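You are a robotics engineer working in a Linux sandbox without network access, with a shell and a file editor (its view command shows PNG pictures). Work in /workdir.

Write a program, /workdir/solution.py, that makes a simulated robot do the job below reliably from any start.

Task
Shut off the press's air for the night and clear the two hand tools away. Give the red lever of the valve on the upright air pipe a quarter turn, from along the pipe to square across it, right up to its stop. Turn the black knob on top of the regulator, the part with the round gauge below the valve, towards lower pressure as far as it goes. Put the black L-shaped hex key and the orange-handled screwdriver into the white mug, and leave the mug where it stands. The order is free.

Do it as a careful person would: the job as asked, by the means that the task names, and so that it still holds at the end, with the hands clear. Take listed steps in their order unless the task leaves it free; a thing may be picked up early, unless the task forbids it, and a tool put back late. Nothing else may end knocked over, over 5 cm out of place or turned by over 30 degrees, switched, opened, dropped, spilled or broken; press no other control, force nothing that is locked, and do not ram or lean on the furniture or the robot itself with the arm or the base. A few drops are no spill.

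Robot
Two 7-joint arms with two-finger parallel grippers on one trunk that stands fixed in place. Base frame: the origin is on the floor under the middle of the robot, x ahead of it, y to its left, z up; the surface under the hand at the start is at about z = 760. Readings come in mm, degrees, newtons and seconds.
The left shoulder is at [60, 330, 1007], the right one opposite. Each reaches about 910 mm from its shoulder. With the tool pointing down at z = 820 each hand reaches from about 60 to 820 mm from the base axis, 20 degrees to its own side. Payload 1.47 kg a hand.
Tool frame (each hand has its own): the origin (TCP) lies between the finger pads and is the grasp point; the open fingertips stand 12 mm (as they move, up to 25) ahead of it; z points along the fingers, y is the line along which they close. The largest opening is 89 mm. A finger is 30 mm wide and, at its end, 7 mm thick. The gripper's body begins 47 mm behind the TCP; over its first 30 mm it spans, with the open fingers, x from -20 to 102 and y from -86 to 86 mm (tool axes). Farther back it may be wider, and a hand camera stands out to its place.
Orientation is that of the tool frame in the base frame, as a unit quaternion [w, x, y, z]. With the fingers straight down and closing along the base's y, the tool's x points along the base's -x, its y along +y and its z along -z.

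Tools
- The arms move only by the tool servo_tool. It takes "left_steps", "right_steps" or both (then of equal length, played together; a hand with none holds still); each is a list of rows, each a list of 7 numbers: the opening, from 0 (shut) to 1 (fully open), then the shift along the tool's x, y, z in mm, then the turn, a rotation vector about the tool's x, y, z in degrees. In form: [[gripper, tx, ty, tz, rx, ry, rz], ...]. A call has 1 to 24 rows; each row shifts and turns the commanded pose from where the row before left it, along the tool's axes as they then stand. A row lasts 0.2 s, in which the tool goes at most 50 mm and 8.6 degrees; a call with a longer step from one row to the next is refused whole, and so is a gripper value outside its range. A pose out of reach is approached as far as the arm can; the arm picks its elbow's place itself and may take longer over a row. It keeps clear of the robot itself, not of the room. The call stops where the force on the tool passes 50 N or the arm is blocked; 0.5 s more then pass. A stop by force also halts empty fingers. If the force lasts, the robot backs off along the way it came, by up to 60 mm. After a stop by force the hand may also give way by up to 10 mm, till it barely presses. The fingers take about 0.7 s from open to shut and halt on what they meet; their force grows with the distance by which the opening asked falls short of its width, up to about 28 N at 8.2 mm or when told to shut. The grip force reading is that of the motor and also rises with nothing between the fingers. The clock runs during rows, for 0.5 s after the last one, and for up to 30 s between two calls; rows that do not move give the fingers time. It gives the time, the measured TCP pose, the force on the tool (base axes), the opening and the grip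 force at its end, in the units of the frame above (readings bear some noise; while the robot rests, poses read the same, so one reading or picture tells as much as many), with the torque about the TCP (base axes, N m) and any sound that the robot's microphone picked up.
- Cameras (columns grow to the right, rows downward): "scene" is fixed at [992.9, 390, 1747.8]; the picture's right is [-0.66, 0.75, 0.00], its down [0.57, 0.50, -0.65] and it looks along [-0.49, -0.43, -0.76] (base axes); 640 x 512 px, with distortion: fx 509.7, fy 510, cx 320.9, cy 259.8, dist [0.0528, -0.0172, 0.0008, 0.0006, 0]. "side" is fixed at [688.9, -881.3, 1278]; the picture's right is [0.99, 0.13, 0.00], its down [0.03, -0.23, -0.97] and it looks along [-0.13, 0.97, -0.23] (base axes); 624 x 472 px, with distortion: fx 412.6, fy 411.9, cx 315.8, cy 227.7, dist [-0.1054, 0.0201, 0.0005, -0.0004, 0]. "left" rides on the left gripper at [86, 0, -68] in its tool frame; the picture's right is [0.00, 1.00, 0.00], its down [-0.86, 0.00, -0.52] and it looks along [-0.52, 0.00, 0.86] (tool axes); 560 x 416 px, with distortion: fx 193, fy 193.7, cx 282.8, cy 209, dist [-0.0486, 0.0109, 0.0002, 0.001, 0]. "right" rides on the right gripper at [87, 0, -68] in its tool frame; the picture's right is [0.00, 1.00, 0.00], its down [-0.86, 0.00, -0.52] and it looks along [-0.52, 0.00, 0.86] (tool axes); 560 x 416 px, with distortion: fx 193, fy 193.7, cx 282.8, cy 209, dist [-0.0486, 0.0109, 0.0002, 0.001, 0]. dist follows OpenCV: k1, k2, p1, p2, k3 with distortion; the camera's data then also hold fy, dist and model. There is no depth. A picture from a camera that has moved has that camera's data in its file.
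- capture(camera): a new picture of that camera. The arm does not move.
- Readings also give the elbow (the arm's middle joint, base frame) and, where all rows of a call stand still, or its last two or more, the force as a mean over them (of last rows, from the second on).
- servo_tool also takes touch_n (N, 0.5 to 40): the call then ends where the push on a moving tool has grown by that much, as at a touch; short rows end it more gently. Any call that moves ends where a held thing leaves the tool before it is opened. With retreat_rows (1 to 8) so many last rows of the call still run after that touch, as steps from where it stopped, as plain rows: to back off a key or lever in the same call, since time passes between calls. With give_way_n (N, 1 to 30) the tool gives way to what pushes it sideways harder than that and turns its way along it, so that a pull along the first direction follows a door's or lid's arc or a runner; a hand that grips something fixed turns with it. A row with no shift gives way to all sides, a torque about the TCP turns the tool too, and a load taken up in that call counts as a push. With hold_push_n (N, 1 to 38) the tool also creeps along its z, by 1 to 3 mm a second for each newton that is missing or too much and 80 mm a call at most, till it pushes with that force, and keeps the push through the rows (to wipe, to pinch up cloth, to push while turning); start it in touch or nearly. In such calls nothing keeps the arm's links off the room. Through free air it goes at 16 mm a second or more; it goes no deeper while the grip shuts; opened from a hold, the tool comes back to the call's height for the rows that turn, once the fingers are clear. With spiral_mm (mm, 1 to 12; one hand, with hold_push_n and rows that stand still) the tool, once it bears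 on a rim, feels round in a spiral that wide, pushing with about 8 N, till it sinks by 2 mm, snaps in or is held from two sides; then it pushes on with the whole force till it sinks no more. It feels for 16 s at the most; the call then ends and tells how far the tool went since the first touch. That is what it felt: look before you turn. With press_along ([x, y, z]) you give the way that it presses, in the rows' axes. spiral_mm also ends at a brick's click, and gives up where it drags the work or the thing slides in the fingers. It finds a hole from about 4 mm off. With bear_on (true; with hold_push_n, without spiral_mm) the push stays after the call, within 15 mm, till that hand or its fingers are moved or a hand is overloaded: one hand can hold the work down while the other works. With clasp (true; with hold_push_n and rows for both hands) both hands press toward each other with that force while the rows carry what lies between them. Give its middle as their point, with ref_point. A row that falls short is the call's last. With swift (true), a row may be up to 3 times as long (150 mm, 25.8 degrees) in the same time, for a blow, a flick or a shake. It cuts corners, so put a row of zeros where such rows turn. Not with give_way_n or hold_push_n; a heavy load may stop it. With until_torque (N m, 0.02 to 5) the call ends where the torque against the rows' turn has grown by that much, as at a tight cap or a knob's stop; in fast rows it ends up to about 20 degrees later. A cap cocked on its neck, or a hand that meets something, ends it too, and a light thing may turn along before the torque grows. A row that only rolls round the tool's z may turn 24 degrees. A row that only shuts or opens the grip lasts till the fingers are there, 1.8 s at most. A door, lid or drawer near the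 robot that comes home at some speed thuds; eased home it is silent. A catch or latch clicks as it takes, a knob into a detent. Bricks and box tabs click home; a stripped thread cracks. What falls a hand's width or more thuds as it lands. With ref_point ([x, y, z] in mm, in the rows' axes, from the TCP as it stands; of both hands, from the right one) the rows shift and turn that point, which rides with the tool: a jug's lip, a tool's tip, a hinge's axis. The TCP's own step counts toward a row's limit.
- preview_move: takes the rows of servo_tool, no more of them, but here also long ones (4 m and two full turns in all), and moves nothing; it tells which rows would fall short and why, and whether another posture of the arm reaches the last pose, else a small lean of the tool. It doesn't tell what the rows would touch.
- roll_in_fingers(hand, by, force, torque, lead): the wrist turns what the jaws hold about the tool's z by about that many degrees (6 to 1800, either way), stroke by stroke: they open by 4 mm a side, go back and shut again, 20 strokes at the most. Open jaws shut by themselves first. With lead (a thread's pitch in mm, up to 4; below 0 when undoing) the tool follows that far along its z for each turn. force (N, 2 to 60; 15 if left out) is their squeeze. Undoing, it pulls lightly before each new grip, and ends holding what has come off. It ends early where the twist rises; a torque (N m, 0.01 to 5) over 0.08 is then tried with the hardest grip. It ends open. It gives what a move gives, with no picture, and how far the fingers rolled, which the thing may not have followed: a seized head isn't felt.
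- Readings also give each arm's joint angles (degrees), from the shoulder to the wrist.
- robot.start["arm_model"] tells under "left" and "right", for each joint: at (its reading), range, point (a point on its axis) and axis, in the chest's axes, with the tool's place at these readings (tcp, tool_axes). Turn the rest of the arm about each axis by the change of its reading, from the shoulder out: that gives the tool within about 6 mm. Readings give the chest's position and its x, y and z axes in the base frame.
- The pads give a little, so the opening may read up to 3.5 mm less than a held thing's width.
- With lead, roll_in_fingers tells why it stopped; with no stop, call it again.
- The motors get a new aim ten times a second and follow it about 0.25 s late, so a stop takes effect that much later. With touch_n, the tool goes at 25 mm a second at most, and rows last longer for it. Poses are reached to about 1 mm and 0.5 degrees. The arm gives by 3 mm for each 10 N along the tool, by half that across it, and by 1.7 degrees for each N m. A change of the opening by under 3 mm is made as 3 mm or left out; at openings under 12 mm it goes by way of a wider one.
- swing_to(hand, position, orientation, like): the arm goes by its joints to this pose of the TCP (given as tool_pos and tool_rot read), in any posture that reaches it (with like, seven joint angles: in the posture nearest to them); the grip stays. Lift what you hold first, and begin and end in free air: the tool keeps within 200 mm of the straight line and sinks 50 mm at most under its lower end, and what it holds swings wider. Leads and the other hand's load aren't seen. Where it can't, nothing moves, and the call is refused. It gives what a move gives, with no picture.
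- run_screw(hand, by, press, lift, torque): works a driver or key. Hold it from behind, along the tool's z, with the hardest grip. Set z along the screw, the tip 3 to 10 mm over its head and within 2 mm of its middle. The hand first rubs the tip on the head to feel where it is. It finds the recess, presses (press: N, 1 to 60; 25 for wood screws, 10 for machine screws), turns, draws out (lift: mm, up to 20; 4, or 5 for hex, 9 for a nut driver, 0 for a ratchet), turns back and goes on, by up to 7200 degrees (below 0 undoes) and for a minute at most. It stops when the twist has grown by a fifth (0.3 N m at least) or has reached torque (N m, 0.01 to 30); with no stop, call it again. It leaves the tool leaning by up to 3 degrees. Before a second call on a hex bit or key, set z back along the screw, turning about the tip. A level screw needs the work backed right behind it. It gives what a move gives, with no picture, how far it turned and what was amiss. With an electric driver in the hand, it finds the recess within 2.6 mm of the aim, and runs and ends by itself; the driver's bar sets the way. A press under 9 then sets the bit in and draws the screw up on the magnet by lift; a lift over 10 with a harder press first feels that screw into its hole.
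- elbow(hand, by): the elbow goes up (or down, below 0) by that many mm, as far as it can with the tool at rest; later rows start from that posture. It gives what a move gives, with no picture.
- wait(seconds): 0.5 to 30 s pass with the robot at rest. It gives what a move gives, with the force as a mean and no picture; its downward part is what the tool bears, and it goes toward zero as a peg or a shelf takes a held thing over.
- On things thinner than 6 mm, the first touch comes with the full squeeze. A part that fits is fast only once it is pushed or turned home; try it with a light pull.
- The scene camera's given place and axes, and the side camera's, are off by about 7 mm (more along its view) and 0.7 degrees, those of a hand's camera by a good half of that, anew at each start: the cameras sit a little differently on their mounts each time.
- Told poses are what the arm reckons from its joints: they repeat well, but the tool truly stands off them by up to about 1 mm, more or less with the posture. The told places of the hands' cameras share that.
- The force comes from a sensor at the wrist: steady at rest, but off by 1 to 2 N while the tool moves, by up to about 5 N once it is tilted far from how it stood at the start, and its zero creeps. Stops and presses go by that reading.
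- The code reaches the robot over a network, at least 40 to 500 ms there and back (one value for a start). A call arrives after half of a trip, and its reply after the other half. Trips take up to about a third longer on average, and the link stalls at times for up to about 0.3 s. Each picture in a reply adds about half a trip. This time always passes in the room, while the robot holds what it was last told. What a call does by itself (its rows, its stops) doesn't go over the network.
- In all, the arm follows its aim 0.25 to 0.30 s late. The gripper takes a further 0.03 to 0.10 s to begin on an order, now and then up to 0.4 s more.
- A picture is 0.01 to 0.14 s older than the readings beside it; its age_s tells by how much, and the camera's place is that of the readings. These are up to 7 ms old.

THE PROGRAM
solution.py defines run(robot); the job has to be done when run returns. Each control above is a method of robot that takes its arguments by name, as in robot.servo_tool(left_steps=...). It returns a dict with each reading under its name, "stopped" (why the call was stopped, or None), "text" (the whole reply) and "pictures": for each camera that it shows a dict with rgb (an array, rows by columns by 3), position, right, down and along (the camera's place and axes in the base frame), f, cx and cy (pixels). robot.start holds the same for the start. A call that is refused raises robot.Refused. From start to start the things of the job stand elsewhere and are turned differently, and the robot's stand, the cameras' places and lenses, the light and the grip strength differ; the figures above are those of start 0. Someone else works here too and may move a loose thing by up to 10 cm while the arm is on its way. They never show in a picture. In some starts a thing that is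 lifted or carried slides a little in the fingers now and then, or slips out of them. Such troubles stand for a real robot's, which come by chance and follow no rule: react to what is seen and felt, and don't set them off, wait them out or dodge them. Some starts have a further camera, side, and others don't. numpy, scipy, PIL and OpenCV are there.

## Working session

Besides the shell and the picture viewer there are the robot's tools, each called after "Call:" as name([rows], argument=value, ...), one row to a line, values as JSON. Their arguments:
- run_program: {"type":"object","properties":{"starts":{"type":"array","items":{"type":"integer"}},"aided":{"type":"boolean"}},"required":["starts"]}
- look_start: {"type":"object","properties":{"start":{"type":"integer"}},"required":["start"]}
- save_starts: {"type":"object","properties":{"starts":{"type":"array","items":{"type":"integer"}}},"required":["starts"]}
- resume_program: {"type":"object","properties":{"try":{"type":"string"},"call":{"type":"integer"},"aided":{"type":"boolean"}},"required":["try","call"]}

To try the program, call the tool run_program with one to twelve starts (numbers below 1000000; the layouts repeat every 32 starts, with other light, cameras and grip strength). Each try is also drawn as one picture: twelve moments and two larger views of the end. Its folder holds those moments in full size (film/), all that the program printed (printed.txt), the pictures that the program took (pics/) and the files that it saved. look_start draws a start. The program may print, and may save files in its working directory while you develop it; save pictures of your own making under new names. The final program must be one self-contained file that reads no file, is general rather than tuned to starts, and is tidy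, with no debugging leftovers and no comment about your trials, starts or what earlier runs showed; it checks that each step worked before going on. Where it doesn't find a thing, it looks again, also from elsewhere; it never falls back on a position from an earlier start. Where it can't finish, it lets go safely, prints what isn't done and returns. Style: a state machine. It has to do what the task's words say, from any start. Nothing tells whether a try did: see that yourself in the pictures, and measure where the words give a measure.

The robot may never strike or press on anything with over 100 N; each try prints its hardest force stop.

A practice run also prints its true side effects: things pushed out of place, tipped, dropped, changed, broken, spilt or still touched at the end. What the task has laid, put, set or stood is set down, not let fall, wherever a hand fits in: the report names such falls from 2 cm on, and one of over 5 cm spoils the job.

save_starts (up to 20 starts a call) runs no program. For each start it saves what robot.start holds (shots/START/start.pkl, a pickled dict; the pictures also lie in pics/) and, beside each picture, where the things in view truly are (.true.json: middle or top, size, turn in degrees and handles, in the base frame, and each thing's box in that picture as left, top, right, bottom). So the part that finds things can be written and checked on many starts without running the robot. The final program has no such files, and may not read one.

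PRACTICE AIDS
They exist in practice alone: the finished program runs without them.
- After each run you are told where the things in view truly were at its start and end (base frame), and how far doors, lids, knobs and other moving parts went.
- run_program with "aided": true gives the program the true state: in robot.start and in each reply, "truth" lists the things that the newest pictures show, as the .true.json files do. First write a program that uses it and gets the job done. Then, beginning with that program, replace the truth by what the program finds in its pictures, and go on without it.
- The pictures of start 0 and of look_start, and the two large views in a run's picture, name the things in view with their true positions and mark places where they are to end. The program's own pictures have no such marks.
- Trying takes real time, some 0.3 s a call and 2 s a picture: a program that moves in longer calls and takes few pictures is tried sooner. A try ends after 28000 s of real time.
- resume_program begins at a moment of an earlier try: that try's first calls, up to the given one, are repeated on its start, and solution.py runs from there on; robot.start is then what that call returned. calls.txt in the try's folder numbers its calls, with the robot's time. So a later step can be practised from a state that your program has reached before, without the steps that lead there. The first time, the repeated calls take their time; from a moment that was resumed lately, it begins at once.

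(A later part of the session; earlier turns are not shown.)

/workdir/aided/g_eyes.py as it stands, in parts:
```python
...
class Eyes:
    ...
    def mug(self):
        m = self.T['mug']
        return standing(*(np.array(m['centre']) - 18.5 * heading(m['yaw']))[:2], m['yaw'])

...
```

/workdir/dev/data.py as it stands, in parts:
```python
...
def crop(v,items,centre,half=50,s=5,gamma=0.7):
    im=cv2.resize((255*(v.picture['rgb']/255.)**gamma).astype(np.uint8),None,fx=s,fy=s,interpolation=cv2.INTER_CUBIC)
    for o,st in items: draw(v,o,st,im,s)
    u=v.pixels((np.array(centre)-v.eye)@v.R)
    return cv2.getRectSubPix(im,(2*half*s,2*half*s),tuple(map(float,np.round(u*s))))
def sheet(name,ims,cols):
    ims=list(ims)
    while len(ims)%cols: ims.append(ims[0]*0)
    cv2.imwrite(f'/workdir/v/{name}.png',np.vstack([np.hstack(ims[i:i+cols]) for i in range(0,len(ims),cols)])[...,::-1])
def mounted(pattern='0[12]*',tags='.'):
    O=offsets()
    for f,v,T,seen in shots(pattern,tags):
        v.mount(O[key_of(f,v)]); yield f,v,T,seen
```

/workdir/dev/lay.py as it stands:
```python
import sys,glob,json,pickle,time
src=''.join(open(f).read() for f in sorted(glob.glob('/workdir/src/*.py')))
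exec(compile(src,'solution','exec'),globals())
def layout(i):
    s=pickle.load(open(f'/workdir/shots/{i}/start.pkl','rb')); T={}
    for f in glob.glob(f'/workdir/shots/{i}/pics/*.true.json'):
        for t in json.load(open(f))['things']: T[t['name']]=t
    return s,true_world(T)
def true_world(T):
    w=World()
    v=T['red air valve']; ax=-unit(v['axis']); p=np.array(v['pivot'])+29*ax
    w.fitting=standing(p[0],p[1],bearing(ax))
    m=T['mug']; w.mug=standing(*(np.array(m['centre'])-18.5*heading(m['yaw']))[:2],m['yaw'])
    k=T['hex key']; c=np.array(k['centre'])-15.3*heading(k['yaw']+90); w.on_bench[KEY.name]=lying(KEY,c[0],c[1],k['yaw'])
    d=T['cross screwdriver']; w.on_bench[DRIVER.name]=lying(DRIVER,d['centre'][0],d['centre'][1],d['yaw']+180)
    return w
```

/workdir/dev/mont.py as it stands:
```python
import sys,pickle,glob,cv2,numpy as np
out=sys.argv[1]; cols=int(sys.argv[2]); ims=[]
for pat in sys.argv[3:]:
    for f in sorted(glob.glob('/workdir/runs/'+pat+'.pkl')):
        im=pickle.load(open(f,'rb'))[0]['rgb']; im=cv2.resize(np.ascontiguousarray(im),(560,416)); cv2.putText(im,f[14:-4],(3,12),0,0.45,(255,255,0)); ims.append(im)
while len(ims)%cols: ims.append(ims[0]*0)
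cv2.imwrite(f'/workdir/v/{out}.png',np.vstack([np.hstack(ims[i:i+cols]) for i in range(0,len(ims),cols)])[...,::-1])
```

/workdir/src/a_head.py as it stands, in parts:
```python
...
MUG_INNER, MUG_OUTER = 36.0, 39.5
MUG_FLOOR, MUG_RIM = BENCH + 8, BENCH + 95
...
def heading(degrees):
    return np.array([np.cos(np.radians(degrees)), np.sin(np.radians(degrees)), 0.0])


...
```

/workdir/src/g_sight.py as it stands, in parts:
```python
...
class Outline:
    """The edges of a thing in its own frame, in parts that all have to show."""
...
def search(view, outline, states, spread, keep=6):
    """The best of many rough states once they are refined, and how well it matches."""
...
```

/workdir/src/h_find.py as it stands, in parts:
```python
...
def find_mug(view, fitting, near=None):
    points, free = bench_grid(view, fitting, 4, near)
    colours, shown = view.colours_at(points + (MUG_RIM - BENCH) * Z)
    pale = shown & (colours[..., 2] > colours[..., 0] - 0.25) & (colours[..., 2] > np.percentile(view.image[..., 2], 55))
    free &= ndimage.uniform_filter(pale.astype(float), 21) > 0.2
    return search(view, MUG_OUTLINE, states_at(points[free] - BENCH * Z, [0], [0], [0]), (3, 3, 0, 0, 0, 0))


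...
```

View /workdir/runs/020_start18/film.png

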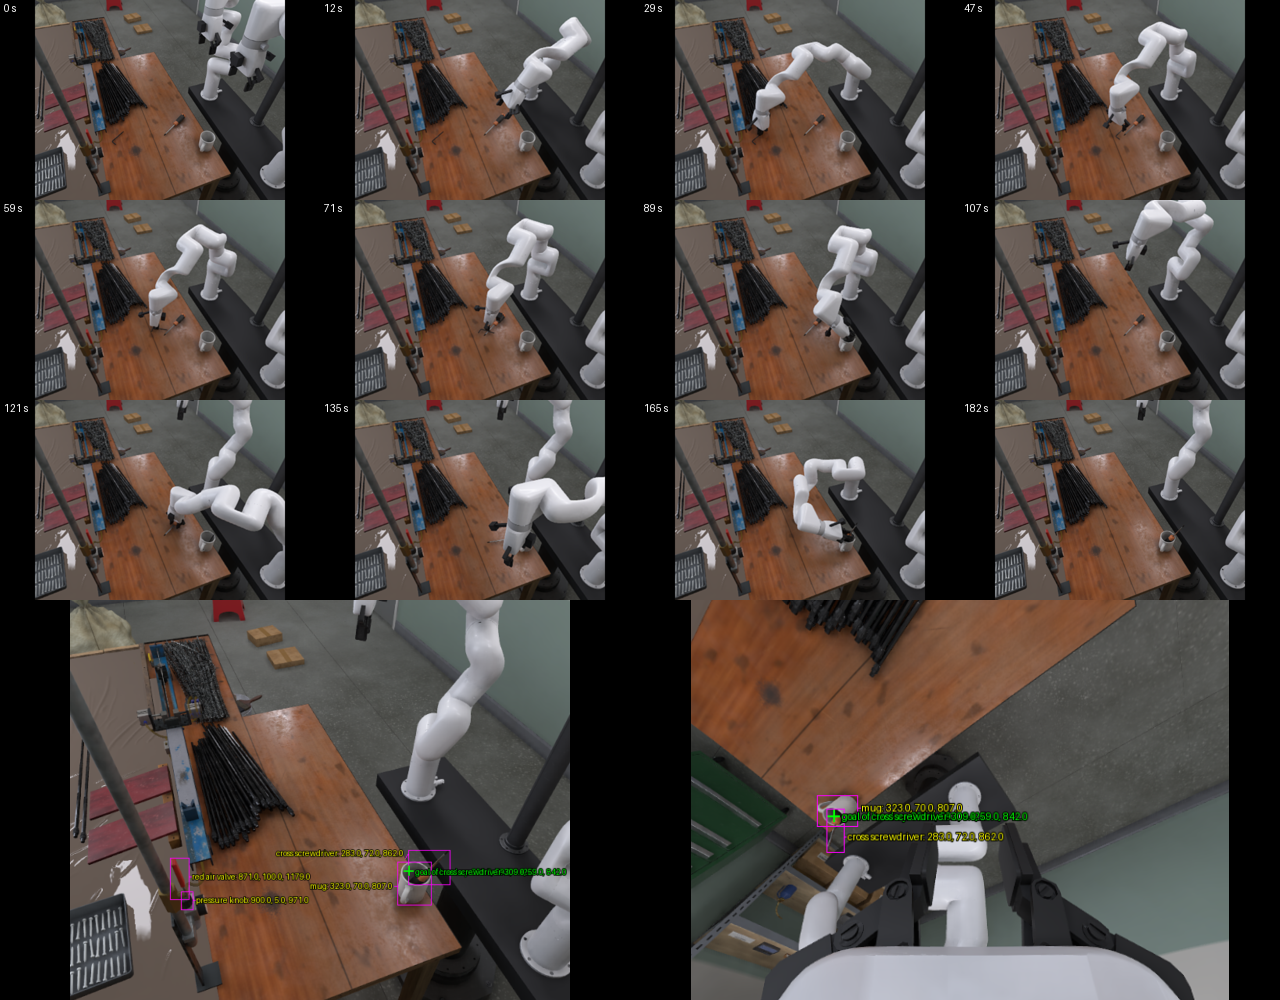

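```bash
cd /workdir; export OMP_NUM_THREADS=1; python dev/mont.py m 4 '020_start18/*' ; cat runs/020_start18/printed.txt | cut -c1-220 | head -80
```

```text
      moved hex key [768.0, -167.0, 762.0] 30.0 0
      moved mug [323.0, 70.0, 807.0] 37.0 0
      moved cross screwdriver [421.0, -137.0, 775.0] 29.0 0
t=28 pressed [ 0.5 -0.3  0.5] | right [751.6, -194.7, 788.5] F [-2.2, -1.2, 6.4] T [0.02, 0.13, 0.02] w 24.0 0.6  
t=29 shut | right [751.6, -193.5, 788.1] F [-1.7, 0.3, 6.8] T [0.0, 0.08, -0.01] w 6.0 27.0  
      moved hex key [513.0, -111.0, 763.0] 29.0 0
t=34 fetchhex | right [496.8, -137.8, 788.0] F [0.5, 0.4, 2.1] T [0.01, 0.03, 0.01] w 6.0 27.2  
t=35 released | right [497.2, -138.9, 788.3] F [0.8, -1.0, 4.2] T [0.02, 0.04, 0.01] w 12.8 0.0  
t=53 pressed [0.6 0.3 0.4] | right [539.4, -113.9, 785.3] F [-4.2, -2.1, 8.5] T [0.0, -0.01, -0.02] w 23.6 0.0  
t=54 shut | right [540.5, -113.3, 785.1] F [0.8, 0.2, 5.7] T [-0.03, 0.05, 0.02] w 6.5 27.2  
      moved hex key [490.0, -101.0, 775.0] -47.0 13
t=64 prop | right [497.7, -130.5, 791.9] F [-0.1, -0.5, 0.0] T [0.05, -0.03, -0.01] w 6.5 27.1  
      moved hex key [492.0, -100.0, 771.0] -48.0 10
t=65 released | right [497.9, -130.4, 791.9] F [0.1, 0.0, 0.4] T [-0.01, 0.0, 0.0] w 12.8 0.1  
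PROP 1 [ 0.1  2.4 -1.5] 10.3 12.2 -2.0
t=77 down [ 0.1 -0.5  0.4] | right [453.2, -80.1, 792.3] F [-0.4, -0.3, 0.2] T [0.05, -0.04, 0.02] w 20.4 0.0  
t=78 shut | right [452.8, -79.9, 791.1] F [-0.1, -0.2, 0.2] T [0.04, 0.01, 0.0] w 6.0 27.1  
      moved hex key [491.0, -100.0, 891.0] -48.0 10
t=80 lifted | right [452.7, -79.4, 912.0] F [0.0, -0.3, -0.5] T [0.03, 0.01, 0.0] w 6.0 26.3  
   inhand lifted [ 28.2 -15.3  35.5] want [ 28.9 -15.3  36.3] handle [21.3 -0.  30.3] 10
      moved hex key [297.0, 71.0, 926.0] -20.0 80
t=84 over | right [294.6, 55.7, 972.2] F [-0.1, -0.3, -0.4] T [0.03, -0.02, -0.05] w 6.0 26.7  
   inhand over [ 29.  -15.1  36.1] want [ 28.9 -15.3  36.3] handle [20.7 -0.5 30.1] 80
      moved hex key [297.0, 70.0, 828.0] -21.0 80
t=89 inside [-0.5  0.2 -0.6] | right [294.3, 55.4, 873.9] F [-0.2, -0.3, -0.2] T [0.02, -0.05, -0.04] w 6.0 27.4  
   inhand inside [ 29.3 -14.6  35.5] want [ 28.9 -15.3  36.3] handle [20.9  0.4 30.9] 80
      moved hex key [293.0, 71.0, 814.0] -26.0 80
t=90 released | right [294.4, 55.4, 874.2] F [-0.3, -0.1, 0.1] T [0.0, -0.06, -0.03] w 12.8 0.0  
PUT [293.0, 71.0, 814.0] 80 [766.0, 862.0] off [-15.  12.] h [-0.94  0.34  0.  ] mug moved [0. 0. 0.]
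t=121 down [-0.4 -0.  -0.3] | left [418.0, -138.5, 786.1] F [-0.2, 0.2, 0.0] T [-0.03, -0.04, 0.0] w 43.6 0.0  
t=122 shut | left [418.1, -138.5, 786.3] F [-0.3, 0.3, 0.0] T [-0.03, -0.03, 0.0] w 27.1 28.0  
      moved cross screwdriver [406.0, -23.0, 771.0] -15.0 131
t=124 lifted | left [418.3, -138.6, 906.7] F [0.1, 0.1, -0.3] T [0.0, 0.02, 0.0] w 0.0 22.2 stopped in row 6 (left hand): the held thing left the tool; the comman 
   inhand lifted [-51.7 110.8 138.2] want [-3.   0.  14.4] handle [-11.3 149.2 131.2] 170
SETBACK lost
      moved cross screwdriver [410.0, -16.0, 768.0] -12.0 173
t=147 down [-0.1 -0.8  0.4] | right [408.6, -16.5, 789.0] F [0.0, 0.1, 0.4] T [-0.01, -0.02, -0.01] w 43.6 0.0  
t=148 shut | right [408.3, -16.2, 789.4] F [-0.2, 0.5, 0.7] T [0.06, -0.05, -0.01] w 27.1 27.8  
      moved cross screwdriver [410.0, -17.0, 886.0] -12.0 173
t=150 lifted | right [408.5, -16.0, 908.1] F [-0.2, -0.2, -0.8] T [0.02, -0.05, -0.02] w 27.1 27.5  
   inhand lifted [ 5.3 -0.3 21.5] want [ 4.2 -0.  16.2] handle [-51.3   0.3  23.5] 173
      moved cross screwdriver [272.0, 71.0, 972.0] 173.0 108
t=159 over | right [288.8, 65.4, 976.0] F [-0.3, -0.1, -0.7] T [-0.01, -0.07, -0.03] w 25.9 27.7  
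   inhand over [ 2.8 -0.5 17.9] want [ 4.2 -0.  16.2] handle [-52.6   3.7  21.9] 108
      moved cross screwdriver [298.0, 62.0, 869.0] 174.0 108
t=165 inside [ 0.7  0.1 -0.3] | right [315.7, 56.3, 872.2] F [-0.1, -0.4, -0.5] T [-0.01, -0.1, -0.08] w 25.9 28.0  
   inhand inside [ 3.9 -0.7 18.4] want [ 4.2 -0.  16.2] handle [-52.5   3.1  22.9] 108
      moved cross screwdriver [283.0, 72.0, 862.0] 167.0 117
t=166 released | right [314.8, 56.1, 872.3] F [-0.5, -0.3, 0.2] T [-0.01, -0.08, -0.07] w 42.0 0.1  
PUT [283.0, 72.0, 862.0] 117 [763.0, 961.0] off [-25.  13.] h [-0.94  0.34  0.  ] mug moved [0. 0. 0.]
                                                                                                                                                                                                                            
```

```bash
cd /workdir/dev; export OMP_NUM_THREADS=1; cat > t.py <<'E'
from data import *
ims=[]
for f,v,T,seen in mounted('0[12][890]*','mughex'):
    w=true_world(T)
    im=crop(v,[],w.mug[0]+MUG_RIM*Z,half=42,s=3,gamma=0.8); cv2.putText(im,f[:14],(3,12),0,0.45,(255,255,0)); ims.append(im)
n=0
for f,v,T,seen in mounted('0[12][890]*','survey'):
    w=true_world(T)
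    if np.linalg.norm((v.eye-w.mug[0])[:2])<110 and n<6:
        n+=1
        im=crop(v,[],w.mug[0]+MUG_RIM*Z,half=42,s=3,gamma=0.8); cv2.putText(im,f[:14]+'E',(3,12),0,0.45,(255,255,0)); ims.append(im)
sheet('h',ims,6)
E
python t.py
```

```text
(no output)
```

View /workdir/v/h.png

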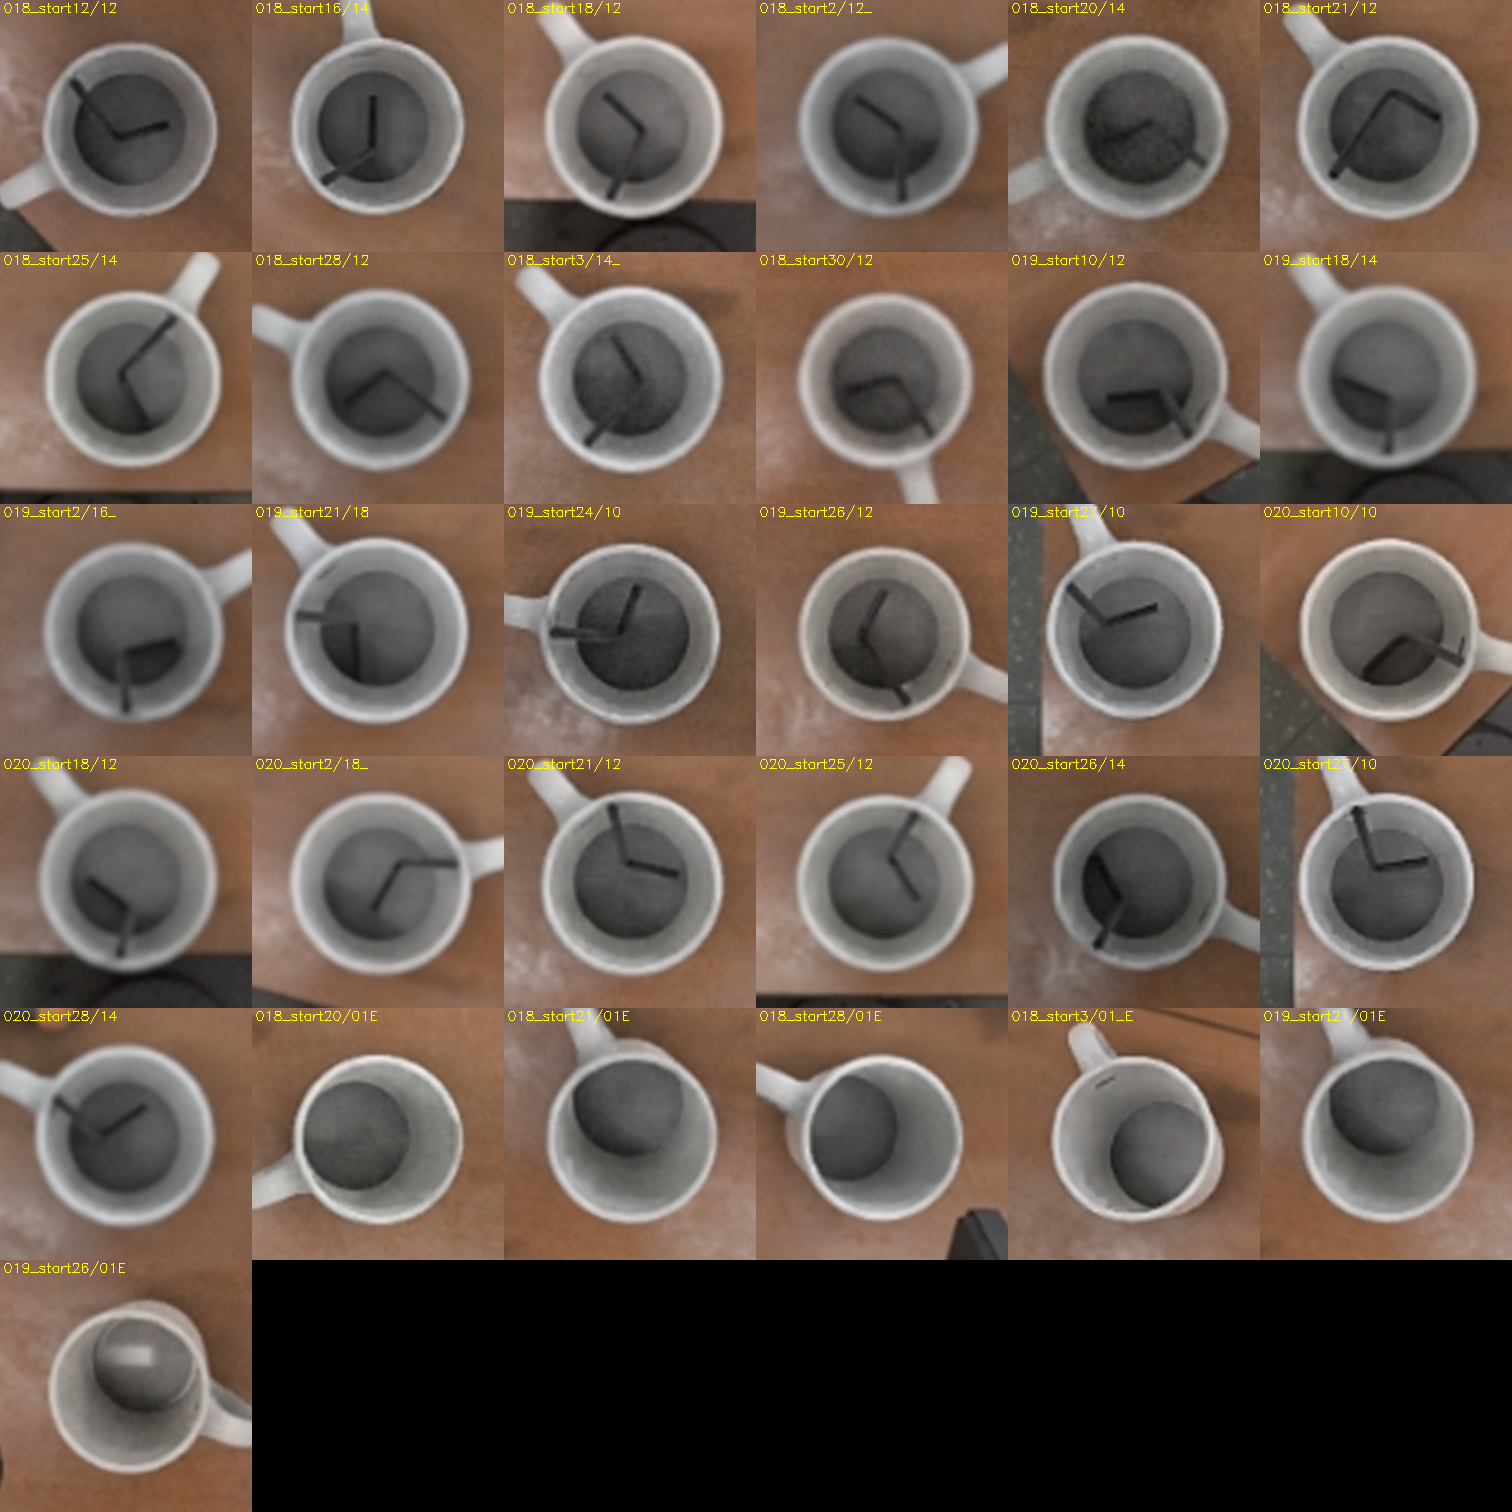

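```bash
cd /workdir/dev; export OMP_NUM_THREADS=1; cat > t.py <<'E'
from data import *
LEAN=Outline(*bar((4,0,0),(64,0,0),10,np.multiply(DARK,1.5),2.9))
def key_in(view,mug):
    states=np.array([(*(mug+(MUG_INNER-3)*heading(yaw)+MUG_RIM*Z),yaw+180+skew,pitch,0) for yaw,skew,pitch in itertools.product(range(0,360,4),range(-40,41,10),(64,72,80))])
    return search(view,LEAN,states,(2,2,0,6,3,0),keep=3)
for f,v,T,seen in mounted('0[12][3890]*','mug|survey'):
    w=true_world(T)
    if np.linalg.norm((v.eye-w.mug[0])[:2])>(110 if 'survey' in f else 200): continue
    st,sc=find_mug(v,w.fitting,w.mug[0]); k,s=key_in(v,st[:3])
    print(f,round(sc,2),'key',round(s,2),None if k is None else (k-np.r_[st[:3],0,0,0]).round(),T['hex key']['tilt'])
E
python t.py
```

```text
013_start11/17_mughex 0.89 key 0.92 [ 20.   5. 855. 201.  62.   0.] 75
013_start11/26_mugscr 0.73 key 0.85 [-24.  10. 855. 392.  89.   0.] 68
013_start18/23_mughex 0.91 key 0.98 [-26. -21. 855. 386.  94.   0.] 69
013_start18/30_mugscr 0.79 key 0.91 [  4.  24. 855. 259.  93.   0.] 63
013_start2/21_mughex 0.91 key 0.99 [-17.  30. 855. 256.  88.   0.] 69
013_start2/28_mugscr 0.75 key 0.82 [ 27.  -1. 855. 544.  70.   0.] 69
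013_start25/33_mugscr 0.84 key 0.74 [-17.  20. 855. 312.  81.   0.] 180
013_start26/01_survey 0.75 key 0.37 [ 33. -10. 855. 468.  71.   0.] 0
013_start26/37_mugscr 0.78 key 0.92 [ -6.  27. 855. 221.  87.   0.] 180
013_start27/15_mughex 0.93 key 1.0 [-28. -19. 855. 425.  93.   0.] 70
013_start27/22_mugscr 0.75 key 0.87 [  0.  24. 855. 278.  72.   0.] 70
013_start28/01_survey 0.94 key 0.73 [ -0.  34. 855. 243.  80.   0.] 0
013_start28/17_mughex 0.91 key 0.92 [ 23.   1. 855. 189.  63.   0.] 77
013_start28/24_mugscr 0.8 key 0.89 [-19.  19. 855. 303.  65.   0.] 77
013_start6/35_mugscr 0.83 key 0.89 [-28.   2. 855. 293.  86.   0.] 0
018_start12/12_mughex 0.92 key 1.0 [ -4.  35. 855. 223.  89.   0.] 71
018_start12/17_mugscr 0.74 key 1.0 [ -3.  35. 855. 226.  88.   0.] 70
018_start16/14_mughex 0.92 key 0.81 [ 20.  13. 855. 209.  57.   0.] 76
018_start16/19_mugscr 0.73 key 0.98 [-20.  21. 855. 242.  86.   0.] 76
018_start18/12_mughex 0.92 key 0.94 [ 18.  16. 855. 227.  62.   0.] 69
018_start18/20_mugscr 0.8 key 0.98 [-32.  14. 855. 375.  80.   0.] 67
018_start2/12_mughex 0.91 key 0.9 [ 15.  18. 855. 235.  61.   0.] 74
018_start2/17_mugscr 0.81 key 0.97 [-35.  -5. 855. 323.  85.   0.] 74
018_start20/01_survey 0.86 key 0.83 [ -3.  34. 855. 228.  87.   0.] 0
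018_start20/14_mughex 0.93 key 0.98 [-15. -28. 855. 411.  92.   0.] 73
018_start20/19_mugscr 0.79 key 0.97 [ -8. -27. 855. 371.  86.   0.] 74
018_start21/01_survey 0.89 key 0.86 [ 12.  29. 855. 187.  71.   0.] 0
018_start21/12_mughex 0.94 key 1.0 [-21.  25. 855. 330.  95.   0.] 123
018_start21/17_mugscr 0.85 key 0.99 [-22.  22. 855. 369.  88.   0.] 124
018_start25/14_mughex 0.91 key 1.0 [ 28. -18. 855. 495.  92.   0.] 68
018_start25/19_mugscr 0.82 key 0.95 [-24.   0. 855. 358.  90.   0.] 59
018_start28/01_survey 0.93 key 0.73 [-18.  25. 855. 247.  69.   0.] 0
018_start28/12_mughex 0.91 key 0.99 [-16. -27. 855. 429.  94.   0.] 68
018_start28/17_mugscr 0.81 key 0.99 [-17. -26. 855. 405.  91.   0.] 68
018_start3/01_survey 0.8 key 0.87 [-25. -23. 855. 460.  78.   0.] 0
018_start3/14_mughex 0.93 key 0.92 [ 22.  10. 855. 212.  64.   0.] 67
018_start3/19_mugscr 0.85 key 0.97 [-25.  17. 855. 270.  87.   0.] 67
018_start30/12_mughex 0.9 key 0.98 [-24. -22. 855. 391.  91.   0.] 71
018_start30/17_mugscr 0.79 key 0.85 [  6. -27. 855. 401.  87.   0.] 71
019_start10/12_mughex 0.93 key 0.76 [-20. -33. 855. 421.  64.   0.] 79
019_start10/17_mugscr 0.91 key 0.96 [-26.   7. 855. 419.  84.   0.] 83
019_start18/14_mughex 0.9 key 0.98 [-35.   0. 855. 384.  94.   0.] 78
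019_start2/16_mughex 0.89 key 0.98 [-37.   3. 855. 301.  91.   0.] 103
019_start2/28_mugscr 0.85 key 0.99 [  8.  26. 855. 187.  82.   0.] 103
019_start21/01_survey 0.91 key 0.88 [  8.  28. 855. 197.  67.   0.] 0
019_start21/18_mughex 0.93 key 0.99 [  6.  34. 855. 215.  91.   0.] 102
019_start21/23_mugscr 0.82 key 0.97 [-23.  14. 855. 263.  75.   0.] 101
019_start24/10_mughex 0.89 key 0.96 [ 25.  -5. 855. 514.  65.   0.] 75
019_start24/15_mugscr 0.78 key 1.0 [ 24.  -4. 855. 514.  70.   0.] 75
019_start25/32_mugscr 0.83 key 0.96 [-27.  -4. 855. 303.  80.   0.] 0
019_start26/01_survey 0.79 key 0.44 [ 31. -13. 855. 548.  80.   0.] 0
019_start26/12_mughex 0.89 key 0.99 [-33. -11. 855. 427.  87.   0.] 113
019_start26/17_mugscr 0.83 key 1.0 [-32.  -8. 855. 377.  94.   0.] 113
019_start27/10_mughex 0.92 key 1.0 [ 20.  29. 855. 257.  96.   0.] 81
019_start27/19_mugscr 0.79 key 1.0 [-25.  11. 855. 263.  78.   0.] 80
020_start10/10_mughex 0.92 key 0.96 [-15. -33. 855. 470.  90.   0.] 77
020_start10/15_mugscr 0.87 key 0.99 [-26.  -4. 855. 435.  77.   0.] 78
020_start18/12_mughex 0.89 key 0.94 [-23.  -6. 855. 369.  95.   0.] 80
020_start18/20_mugscr 0.85 key 0.97 [-10.  27. 855. 353.  81.   0.] 79
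020_start2/18_mughex 0.9 key 0.99 [ 18. -31. 855. 434.  86.   0.] 77
020_start2/23_mugscr 0.83 key 0.99 [  9. -19. 855. 499.  91.   0.] 77
020_start21/01_survey 0.89 key 0.89 [ 10.  29. 855. 189.  72.   0.] 0
020_start21/12_mughex 0.94 key 1.0 [ 34.  10. 855. 161.  93.   0.] 78
020_start21/17_mugscr 0.88 key 1.0 [ 33.   8. 855. 199.  94.   0.] 78
020_start25/12_mughex 0.9 key 0.99 [ 31. -13. 855. 511.  94.   0.] 80
020_start25/17_mugscr 0.79 key 0.99 [-22.  16. 855. 257.  79.   0.] 88
020_start26/01_survey 0.78 key 0.44 [ 28. -19. 855. 479.  81.   0.] 0
020_start26/14_mughex 0.89 key 0.9 [ 13.  22. 855. 204.  77.   0.] 80
020_start26/19_mugscr 0.83 key 0.98 [ 15.  22. 855. 203.  68.   0.] 80
020_start27/10_mughex 0.9 key 1.0 [ 33.  14. 855. 214.  93.   0.] 76
020_start27/15_mugscr 0.79 key 1.0 [ 31.  13. 855. 237.  94.   0.] 76
020_start28/01_survey 0.93 key 0.73 [-18.  25. 855. 247.  69.   0.] 0
020_start28/14_mughex 0.9 key 0.99 [ 15.  32. 855. 226.  93.   0.] 76
020_start28/19_mugscr 0.86 key 0.98 [ 26.  -2. 855. 592.  79.   0.] 76
```

```bash
cd /workdir/dev; export OMP_NUM_THREADS=1; python ev.py key '0[12][890]*' 'prop|pickhex|fetch0hex|fetchhex' | cut -c1-150; python ev.py driver '0[12][890]*' 'pickscr|fetch0scr|prop|pickhex' | cut -c1-150; ls ../runs/020_start18/pics | head; head -20 ../runs/020_start18/calls.txt | cut -c1-200
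```

```text
144 pictures 0.5844672140147951 s each
good 144 score pct [0.53 0.66 0.77 0.91 0.98]
err mean [-0.3  -0.23  0.   -0.08 -0.26  0.  ] std [0.99 0.96 0.   0.63 5.27 0.  ] max [ 2.9   2.94  0.    2.97 12.15  0.  ]
lowest good
  019_start21/14_pickhex 0.53 vis 1.0 [  1.45   0.7    0.     2.44 -11.54   0.  ] 211
  018_start12/08_pickhex 0.65 vis 1.0 [-0.89  2.94  0.    0.72  2.53  0.  ] 221
  018_start20/10_pickhex 0.65 vis 1.0 [-2.58  1.97  0.   -0.02  2.53  0.  ] 209
  019_start2/10_prop0 0.66 vis 1.0 [ 0.01 -0.89  0.   -0.1  11.    0.  ] 173
  018_start2/08_pickhex 0.67 vis 1.0 [  1.78  -1.69   0.     1.64 -10.31   0.  ] 209
  018_start28/07_prop1 0.67 vis 1.0 [-2.09 -0.99  0.    0.2  -7.87  0.  ] 208
worst good
  019_start24/06_pickhex 0.96 vis 1.0 [  2.5    1.93   0.    -2.97 -11.54   0.  ] 207
  018_start12/08_pickhex 0.65 vis 1.0 [-0.89  2.94  0.    0.72  2.53  0.  ] 221
  019_start26/08_pickhex 0.91 vis 1.0 [  2.9    1.69   0.    -2.32 -11.54   0.  ] 204
  018_start2/07_prop1 0.87 vis 1.0 [  0.56  -2.73   0.    -0.59 -10.31   0.  ] 179
  020_start27/06_pickhex 0.9 vis 1.0 [-2.54 -2.66  0.   -1.88 -9.7   0.  ] 192
  018_start28/08_pickhex 0.85 vis 1.0 [2.59 0.55 0.   0.46 3.13 0.  ] 217
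highest bad
visible but missed
162 pictures 0.1838501618232256 s each
good 143 score pct [0.25 0.27 0.33 0.74 0.88]
err mean [-0.77 -0.51  0.   -0.06  0.    0.  ] std [1.34 1.83 0.   1.01 0.   0.  ] max [5.24 6.87 0.   3.77 0.   0.  ]
lowest good
  019_start2/06_prop0 0.25 vis 0.65 [-2.02 -3.58  0.   -2.85  0.    0.  ] 295
  020_start27/05_prop1 0.25 vis 0.7 [-0.62 -5.43  0.    0.02  0.    0.  ] 216
  020_start26/10_pickhex 0.26 vis 0.65 [-4.75 -0.06  0.   -0.27  0.    0.  ] 222
  020_start25/07_prop1 0.27 vis 0.72 [-2.32 -4.07  0.   -0.76  0.    0.  ] 223
  019_start27/05_prop1 0.27 vis 0.72 [-1.55 -5.15  0.   -0.57  0.    0.  ] 215
  018_start20/10_pickhex 0.27 vis 0.72 [-5.24 -1.    0.    0.21  0.    0.  ] 228
worst good
  018_start12/06_prop0 0.63 vis 0.95 [-2.39 -6.87  0.   -3.13  0.    0.  ] 301
  018_start28/07_prop1 0.32 vis 0.8 [-4.99 -6.28  0.   -1.47  0.    0.  ] 239
  020_start27/05_prop1 0.25 vis 0.7 [-0.62 -5.43  0.    0.02  0.    0.  ] 216
  018_start20/10_pickhex 0.27 vis 0.72 [-5.24 -1.    0.    0.21  0.    0.  ] 228
  019_start27/05_prop1 0.27 vis 0.72 [-1.55 -5.15  0.   -0.57  0.    0.  ] 215
  019_start27/15_pickscr 0.77 vis 1.0 [-4.85 -0.2   0.    3.77  0.    0.  ] 194
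highest bad
  018_start25/07_prop1 0.32 vis 0.45 False True [  11.72   30.37    0.   -153.17    0.      0.  ] 281
  019_start10/04_prop0 0.26 vis 0.48 False True [ 130.71   30.59    0.   -172.5     0.      0.  ] 218
  019_start25/08_prop0 0.26 vis 0.25 False True [ 61.71  69.62   0.   163.52   0.     0.  ] 294
  019_start25/07_prop1 0.26 vis 0.32 False True [ 60.71  65.38   0.   163.71   0.     0.  ] 290
  018_start18/06_prop0 0.24 vis 1.0 False True [  9.35 -14.79   0.   -13.94   0.     0.  ] 255
  018_start3/08_prop0 0.23 vis 0.48 False True [  6.01 -45.54   0.   -14.49   0.     0.  ] 340
  020_start26/08_prop0 0.21 vis 1.0 False True [-96.27  73.87   0.   177.85   0.     0.  ] 179
  019_start25/10_prop0 0.2 vis 0.82 False True [ -15.77    2.4     0.   -179.67    0.      0.  ] 186
  019_start25/06_prop0 0.19 vis 0.22 False True [ 73.41  73.98   0.   161.53   0.     0.  ] 311
  020_start25/06_prop0 0.19 vis 0.22 False True [168.41  84.64   0.   -79.03   0.     0.  ] 313
visible but missed
  018_start18/06_prop0 0.24 vis 1.0 True [  9.35 -14.79   0.   -13.94   0.     0.  ] 255
  020_start26/08_prop0 0.21 vis 1.0 True [-96.27  73.87   0.   177.85   0.     0.  ] 179
000_left.json
000_left.png
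000_right.json
000_right.png
000_scene.json
000_scene.png
000_side.json
000_side.png
011_right.json
011_right.png
1 1.6 s swing_to
2 3.0 s swing_to
3 4.5 s swing_to
4 6.0 s swing_to
5 7.6 s swing_to
6 9.2 s swing_to
7 10.8 s swing_to
8 12.4 s swing_to
9 12.5 s capture
10 13.9 s swing_to
11 15.2 s swing_to
12 15.3 s capture
13 16.8 s swing_to
14 18.1 s swing_to
15 18.2 s capture
16 20.4 s swing_to
17 22.0 s swing_to
18 22.1 s capture
19 23.7 s servo_tool
20 24.9 s servo_tool
```

```bash
cd /workdir; grep -h "stroke\|KNOB\|LEVER" runs/013_start2/printed.txt runs/013_start11/printed.txt | cut -c1-170; grep -h -c stroke runs/013*/printed.txt; cat dev/bias.py; head -c 600 runs/020_start18/pics/011_right.json; ls runs/020_start18/pics | wc -l; python - <<'E'
import pickle
s=pickle.load(open('/workdir/shots/0/start.pkl','rb')); print(s.keys()); print({k:v for k,v in s['pictures']['left'].items() if k!='rgb'})
E
```

```text
LEVER 90.0
t=79 stroke 38 | left [888.8, 98.0, 981.0] F [-4.5, -3.6, 0.1] T [0.02, -0.04, -0.23] w 32.5 28.0  
t=89 stroke 38 | left [888.9, 98.2, 980.7] F [-5.7, -0.8, 0.1] T [0.08, 0.23, -0.18] w 32.8 28.1  
t=100 stroke 38 | left [889.6, 98.6, 979.7] F [0.1, -3.9, 0.0] T [-0.11, 0.09, -0.16] w 33.2 28.2  
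t=108 stroke 38 | left [889.1, 98.3, 981.0] F [-4.2, -3.7, 0.5] T [0.19, 0.47, -0.19] w 33.2 28.5  
t=118 stroke 38 | left [889.2, 98.4, 980.1] F [-0.3, -4.3, 0.0] T [0.3, 0.57, -0.23] w 32.5 27.9  
t=127 stroke 18 | left [889.3, 102.2, 981.6] F [-0.4, -2.9, 0.7] T [0.33, 0.16, 0.13] w 32.5 27.3 stopped in row 8 (left hand): the torque grew by the amount asked; the 
t=133 stroke 1 | left [888.5, 104.2, 980.3] F [-1.9, -1.7, 0.1] T [0.18, 0.32, 0.17] w 33.2 27.6 stopped in row 3 (left hand): the torque grew by the amount asked; the 
KNOB -0.0
LEVER 90.0
t=64 stroke 54 | left [841.0, 148.1, 981.1] F [-1.9, 1.2, 0.2] T [-0.11, -0.08, -0.18] w 32.5 27.4  
t=73 stroke 54 | left [841.5, 148.8, 981.5] F [-4.3, 4.6, 2.4] T [-0.04, -0.04, -0.32] w 32.8 27.5  
t=85 stroke 53 | left [841.1, 148.3, 981.4] F [-3.8, 2.6, 2.1] T [-0.06, -0.07, -0.25] w 33.3 27.7  
t=97 stroke 51 | left [842.4, 150.1, 981.9] F [0.8, 1.1, 0.6] T [-0.06, 0.17, 0.01] w 32.5 27.5 stopped in row 18 (left hand): the torque grew by the amount asked; th 
t=106 stroke 0 | left [839.4, 158.0, 981.3] F [1.6, 1.6, -0.2] T [-0.02, -0.4, 0.08] w 33.3 28.3 stopped in row 2 (left hand): the torque grew by the amount asked; the 
KNOB -0.0
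7
5
10
7
7
7
5
7
7
5
exec(open('dims.py').read().split("def drv")[0])
K=Outline(*bar((-46, 0, 0), (-2, 0, 0), 5, DARK, 3), *bar((-2, 0, 0), (40, 0, 0), 5, DARK, 3),*bar((45, 7, 0), (45, 32, 0), 4, DARK, 3),
    edge((-45.8, -1, 0), (-45.8, 1, 0), 2, DARK, -X, 2), edge((44, 31.5, 0), (46, 31.5, 0), 2, DARK, Y, 2),seesaw=45)
O=offsets()
def bias(items,o):
    base=[v.eye.copy() for v,_ in items]
    def score(b):
        for (v,_),e in zip(items,base): v.eye=e+v.tool[1]@b
        return -np.mean([match([v],o,st[None],2)[0] for v,st in items])
    r=optimize.minimize(score,np.zeros(3),method='Nelder-Mead',options=dict(initial_simplex=np.vstack([np.zeros(3),np.eye(3)*1.5]),xatol=0.1,fatol=1e-4))
    print(len(items),r.x,-r.fun,-score(np.zeros(3)))
bias(near(K,'key',D),K)
bias([x for x in near(K,'key',D,600) if np.linalg.norm(x[0].eye-x[1][:3])>330],K)
F=[(v,true_state(T,'fit')) for f,v,T,seen in mounted('0[12]*','fitting|lever0')]
bias(F,fitting_outline(0))
{"position": [469.3, -31.6, 1129.4], "right": [-0.0036, -1.0, -0.004], "down": [-1.0, 0.0036, 0.0023], "along": [-0.0023, 0.004, -1.0], "f": 193.0, "cx": 282.8, "cy": 209.0, "fy": 193.7, "dist": [-0.0486, 0.0109, 0.0002, 0.001, 0], "model": "radial", "age_s": 0.102}48
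dict_keys(['stopped', 'text', 'time_s', 'left_tool_pos', 'left_tool_rot', 'left_ft_force', 'left_torque', 'left_width', 'left_finger_force', 'left_joint angles', 'left_elbow', 'right_tool_pos', 'right_tool_rot', 'right_ft_force', 'right_torque', 'right_width', 'right_finger_force', 'right_joint angles', 'right_elbow', 'chest position', 'chest axes', 'pictures', 'arm_model'])
{'position': array([ 195.9,  151.8, 1373.5]), 'right': array([-6.e-04,  1.e+00,  1.e-03]), 'down': array([0.8563, 0.    , 0.5165]), 'along': array([ 0.5165,  0.0012, -0.8563]), 'f': 193.0, 'cx': 282.8, 'cy': 209.0, 'fy': 193.7, 'dist': array([-0.0486,  0.0109,  0.0002,  0.001 ,  0.    ]), 'model': 'radial', 'age_s': 0.045}
```

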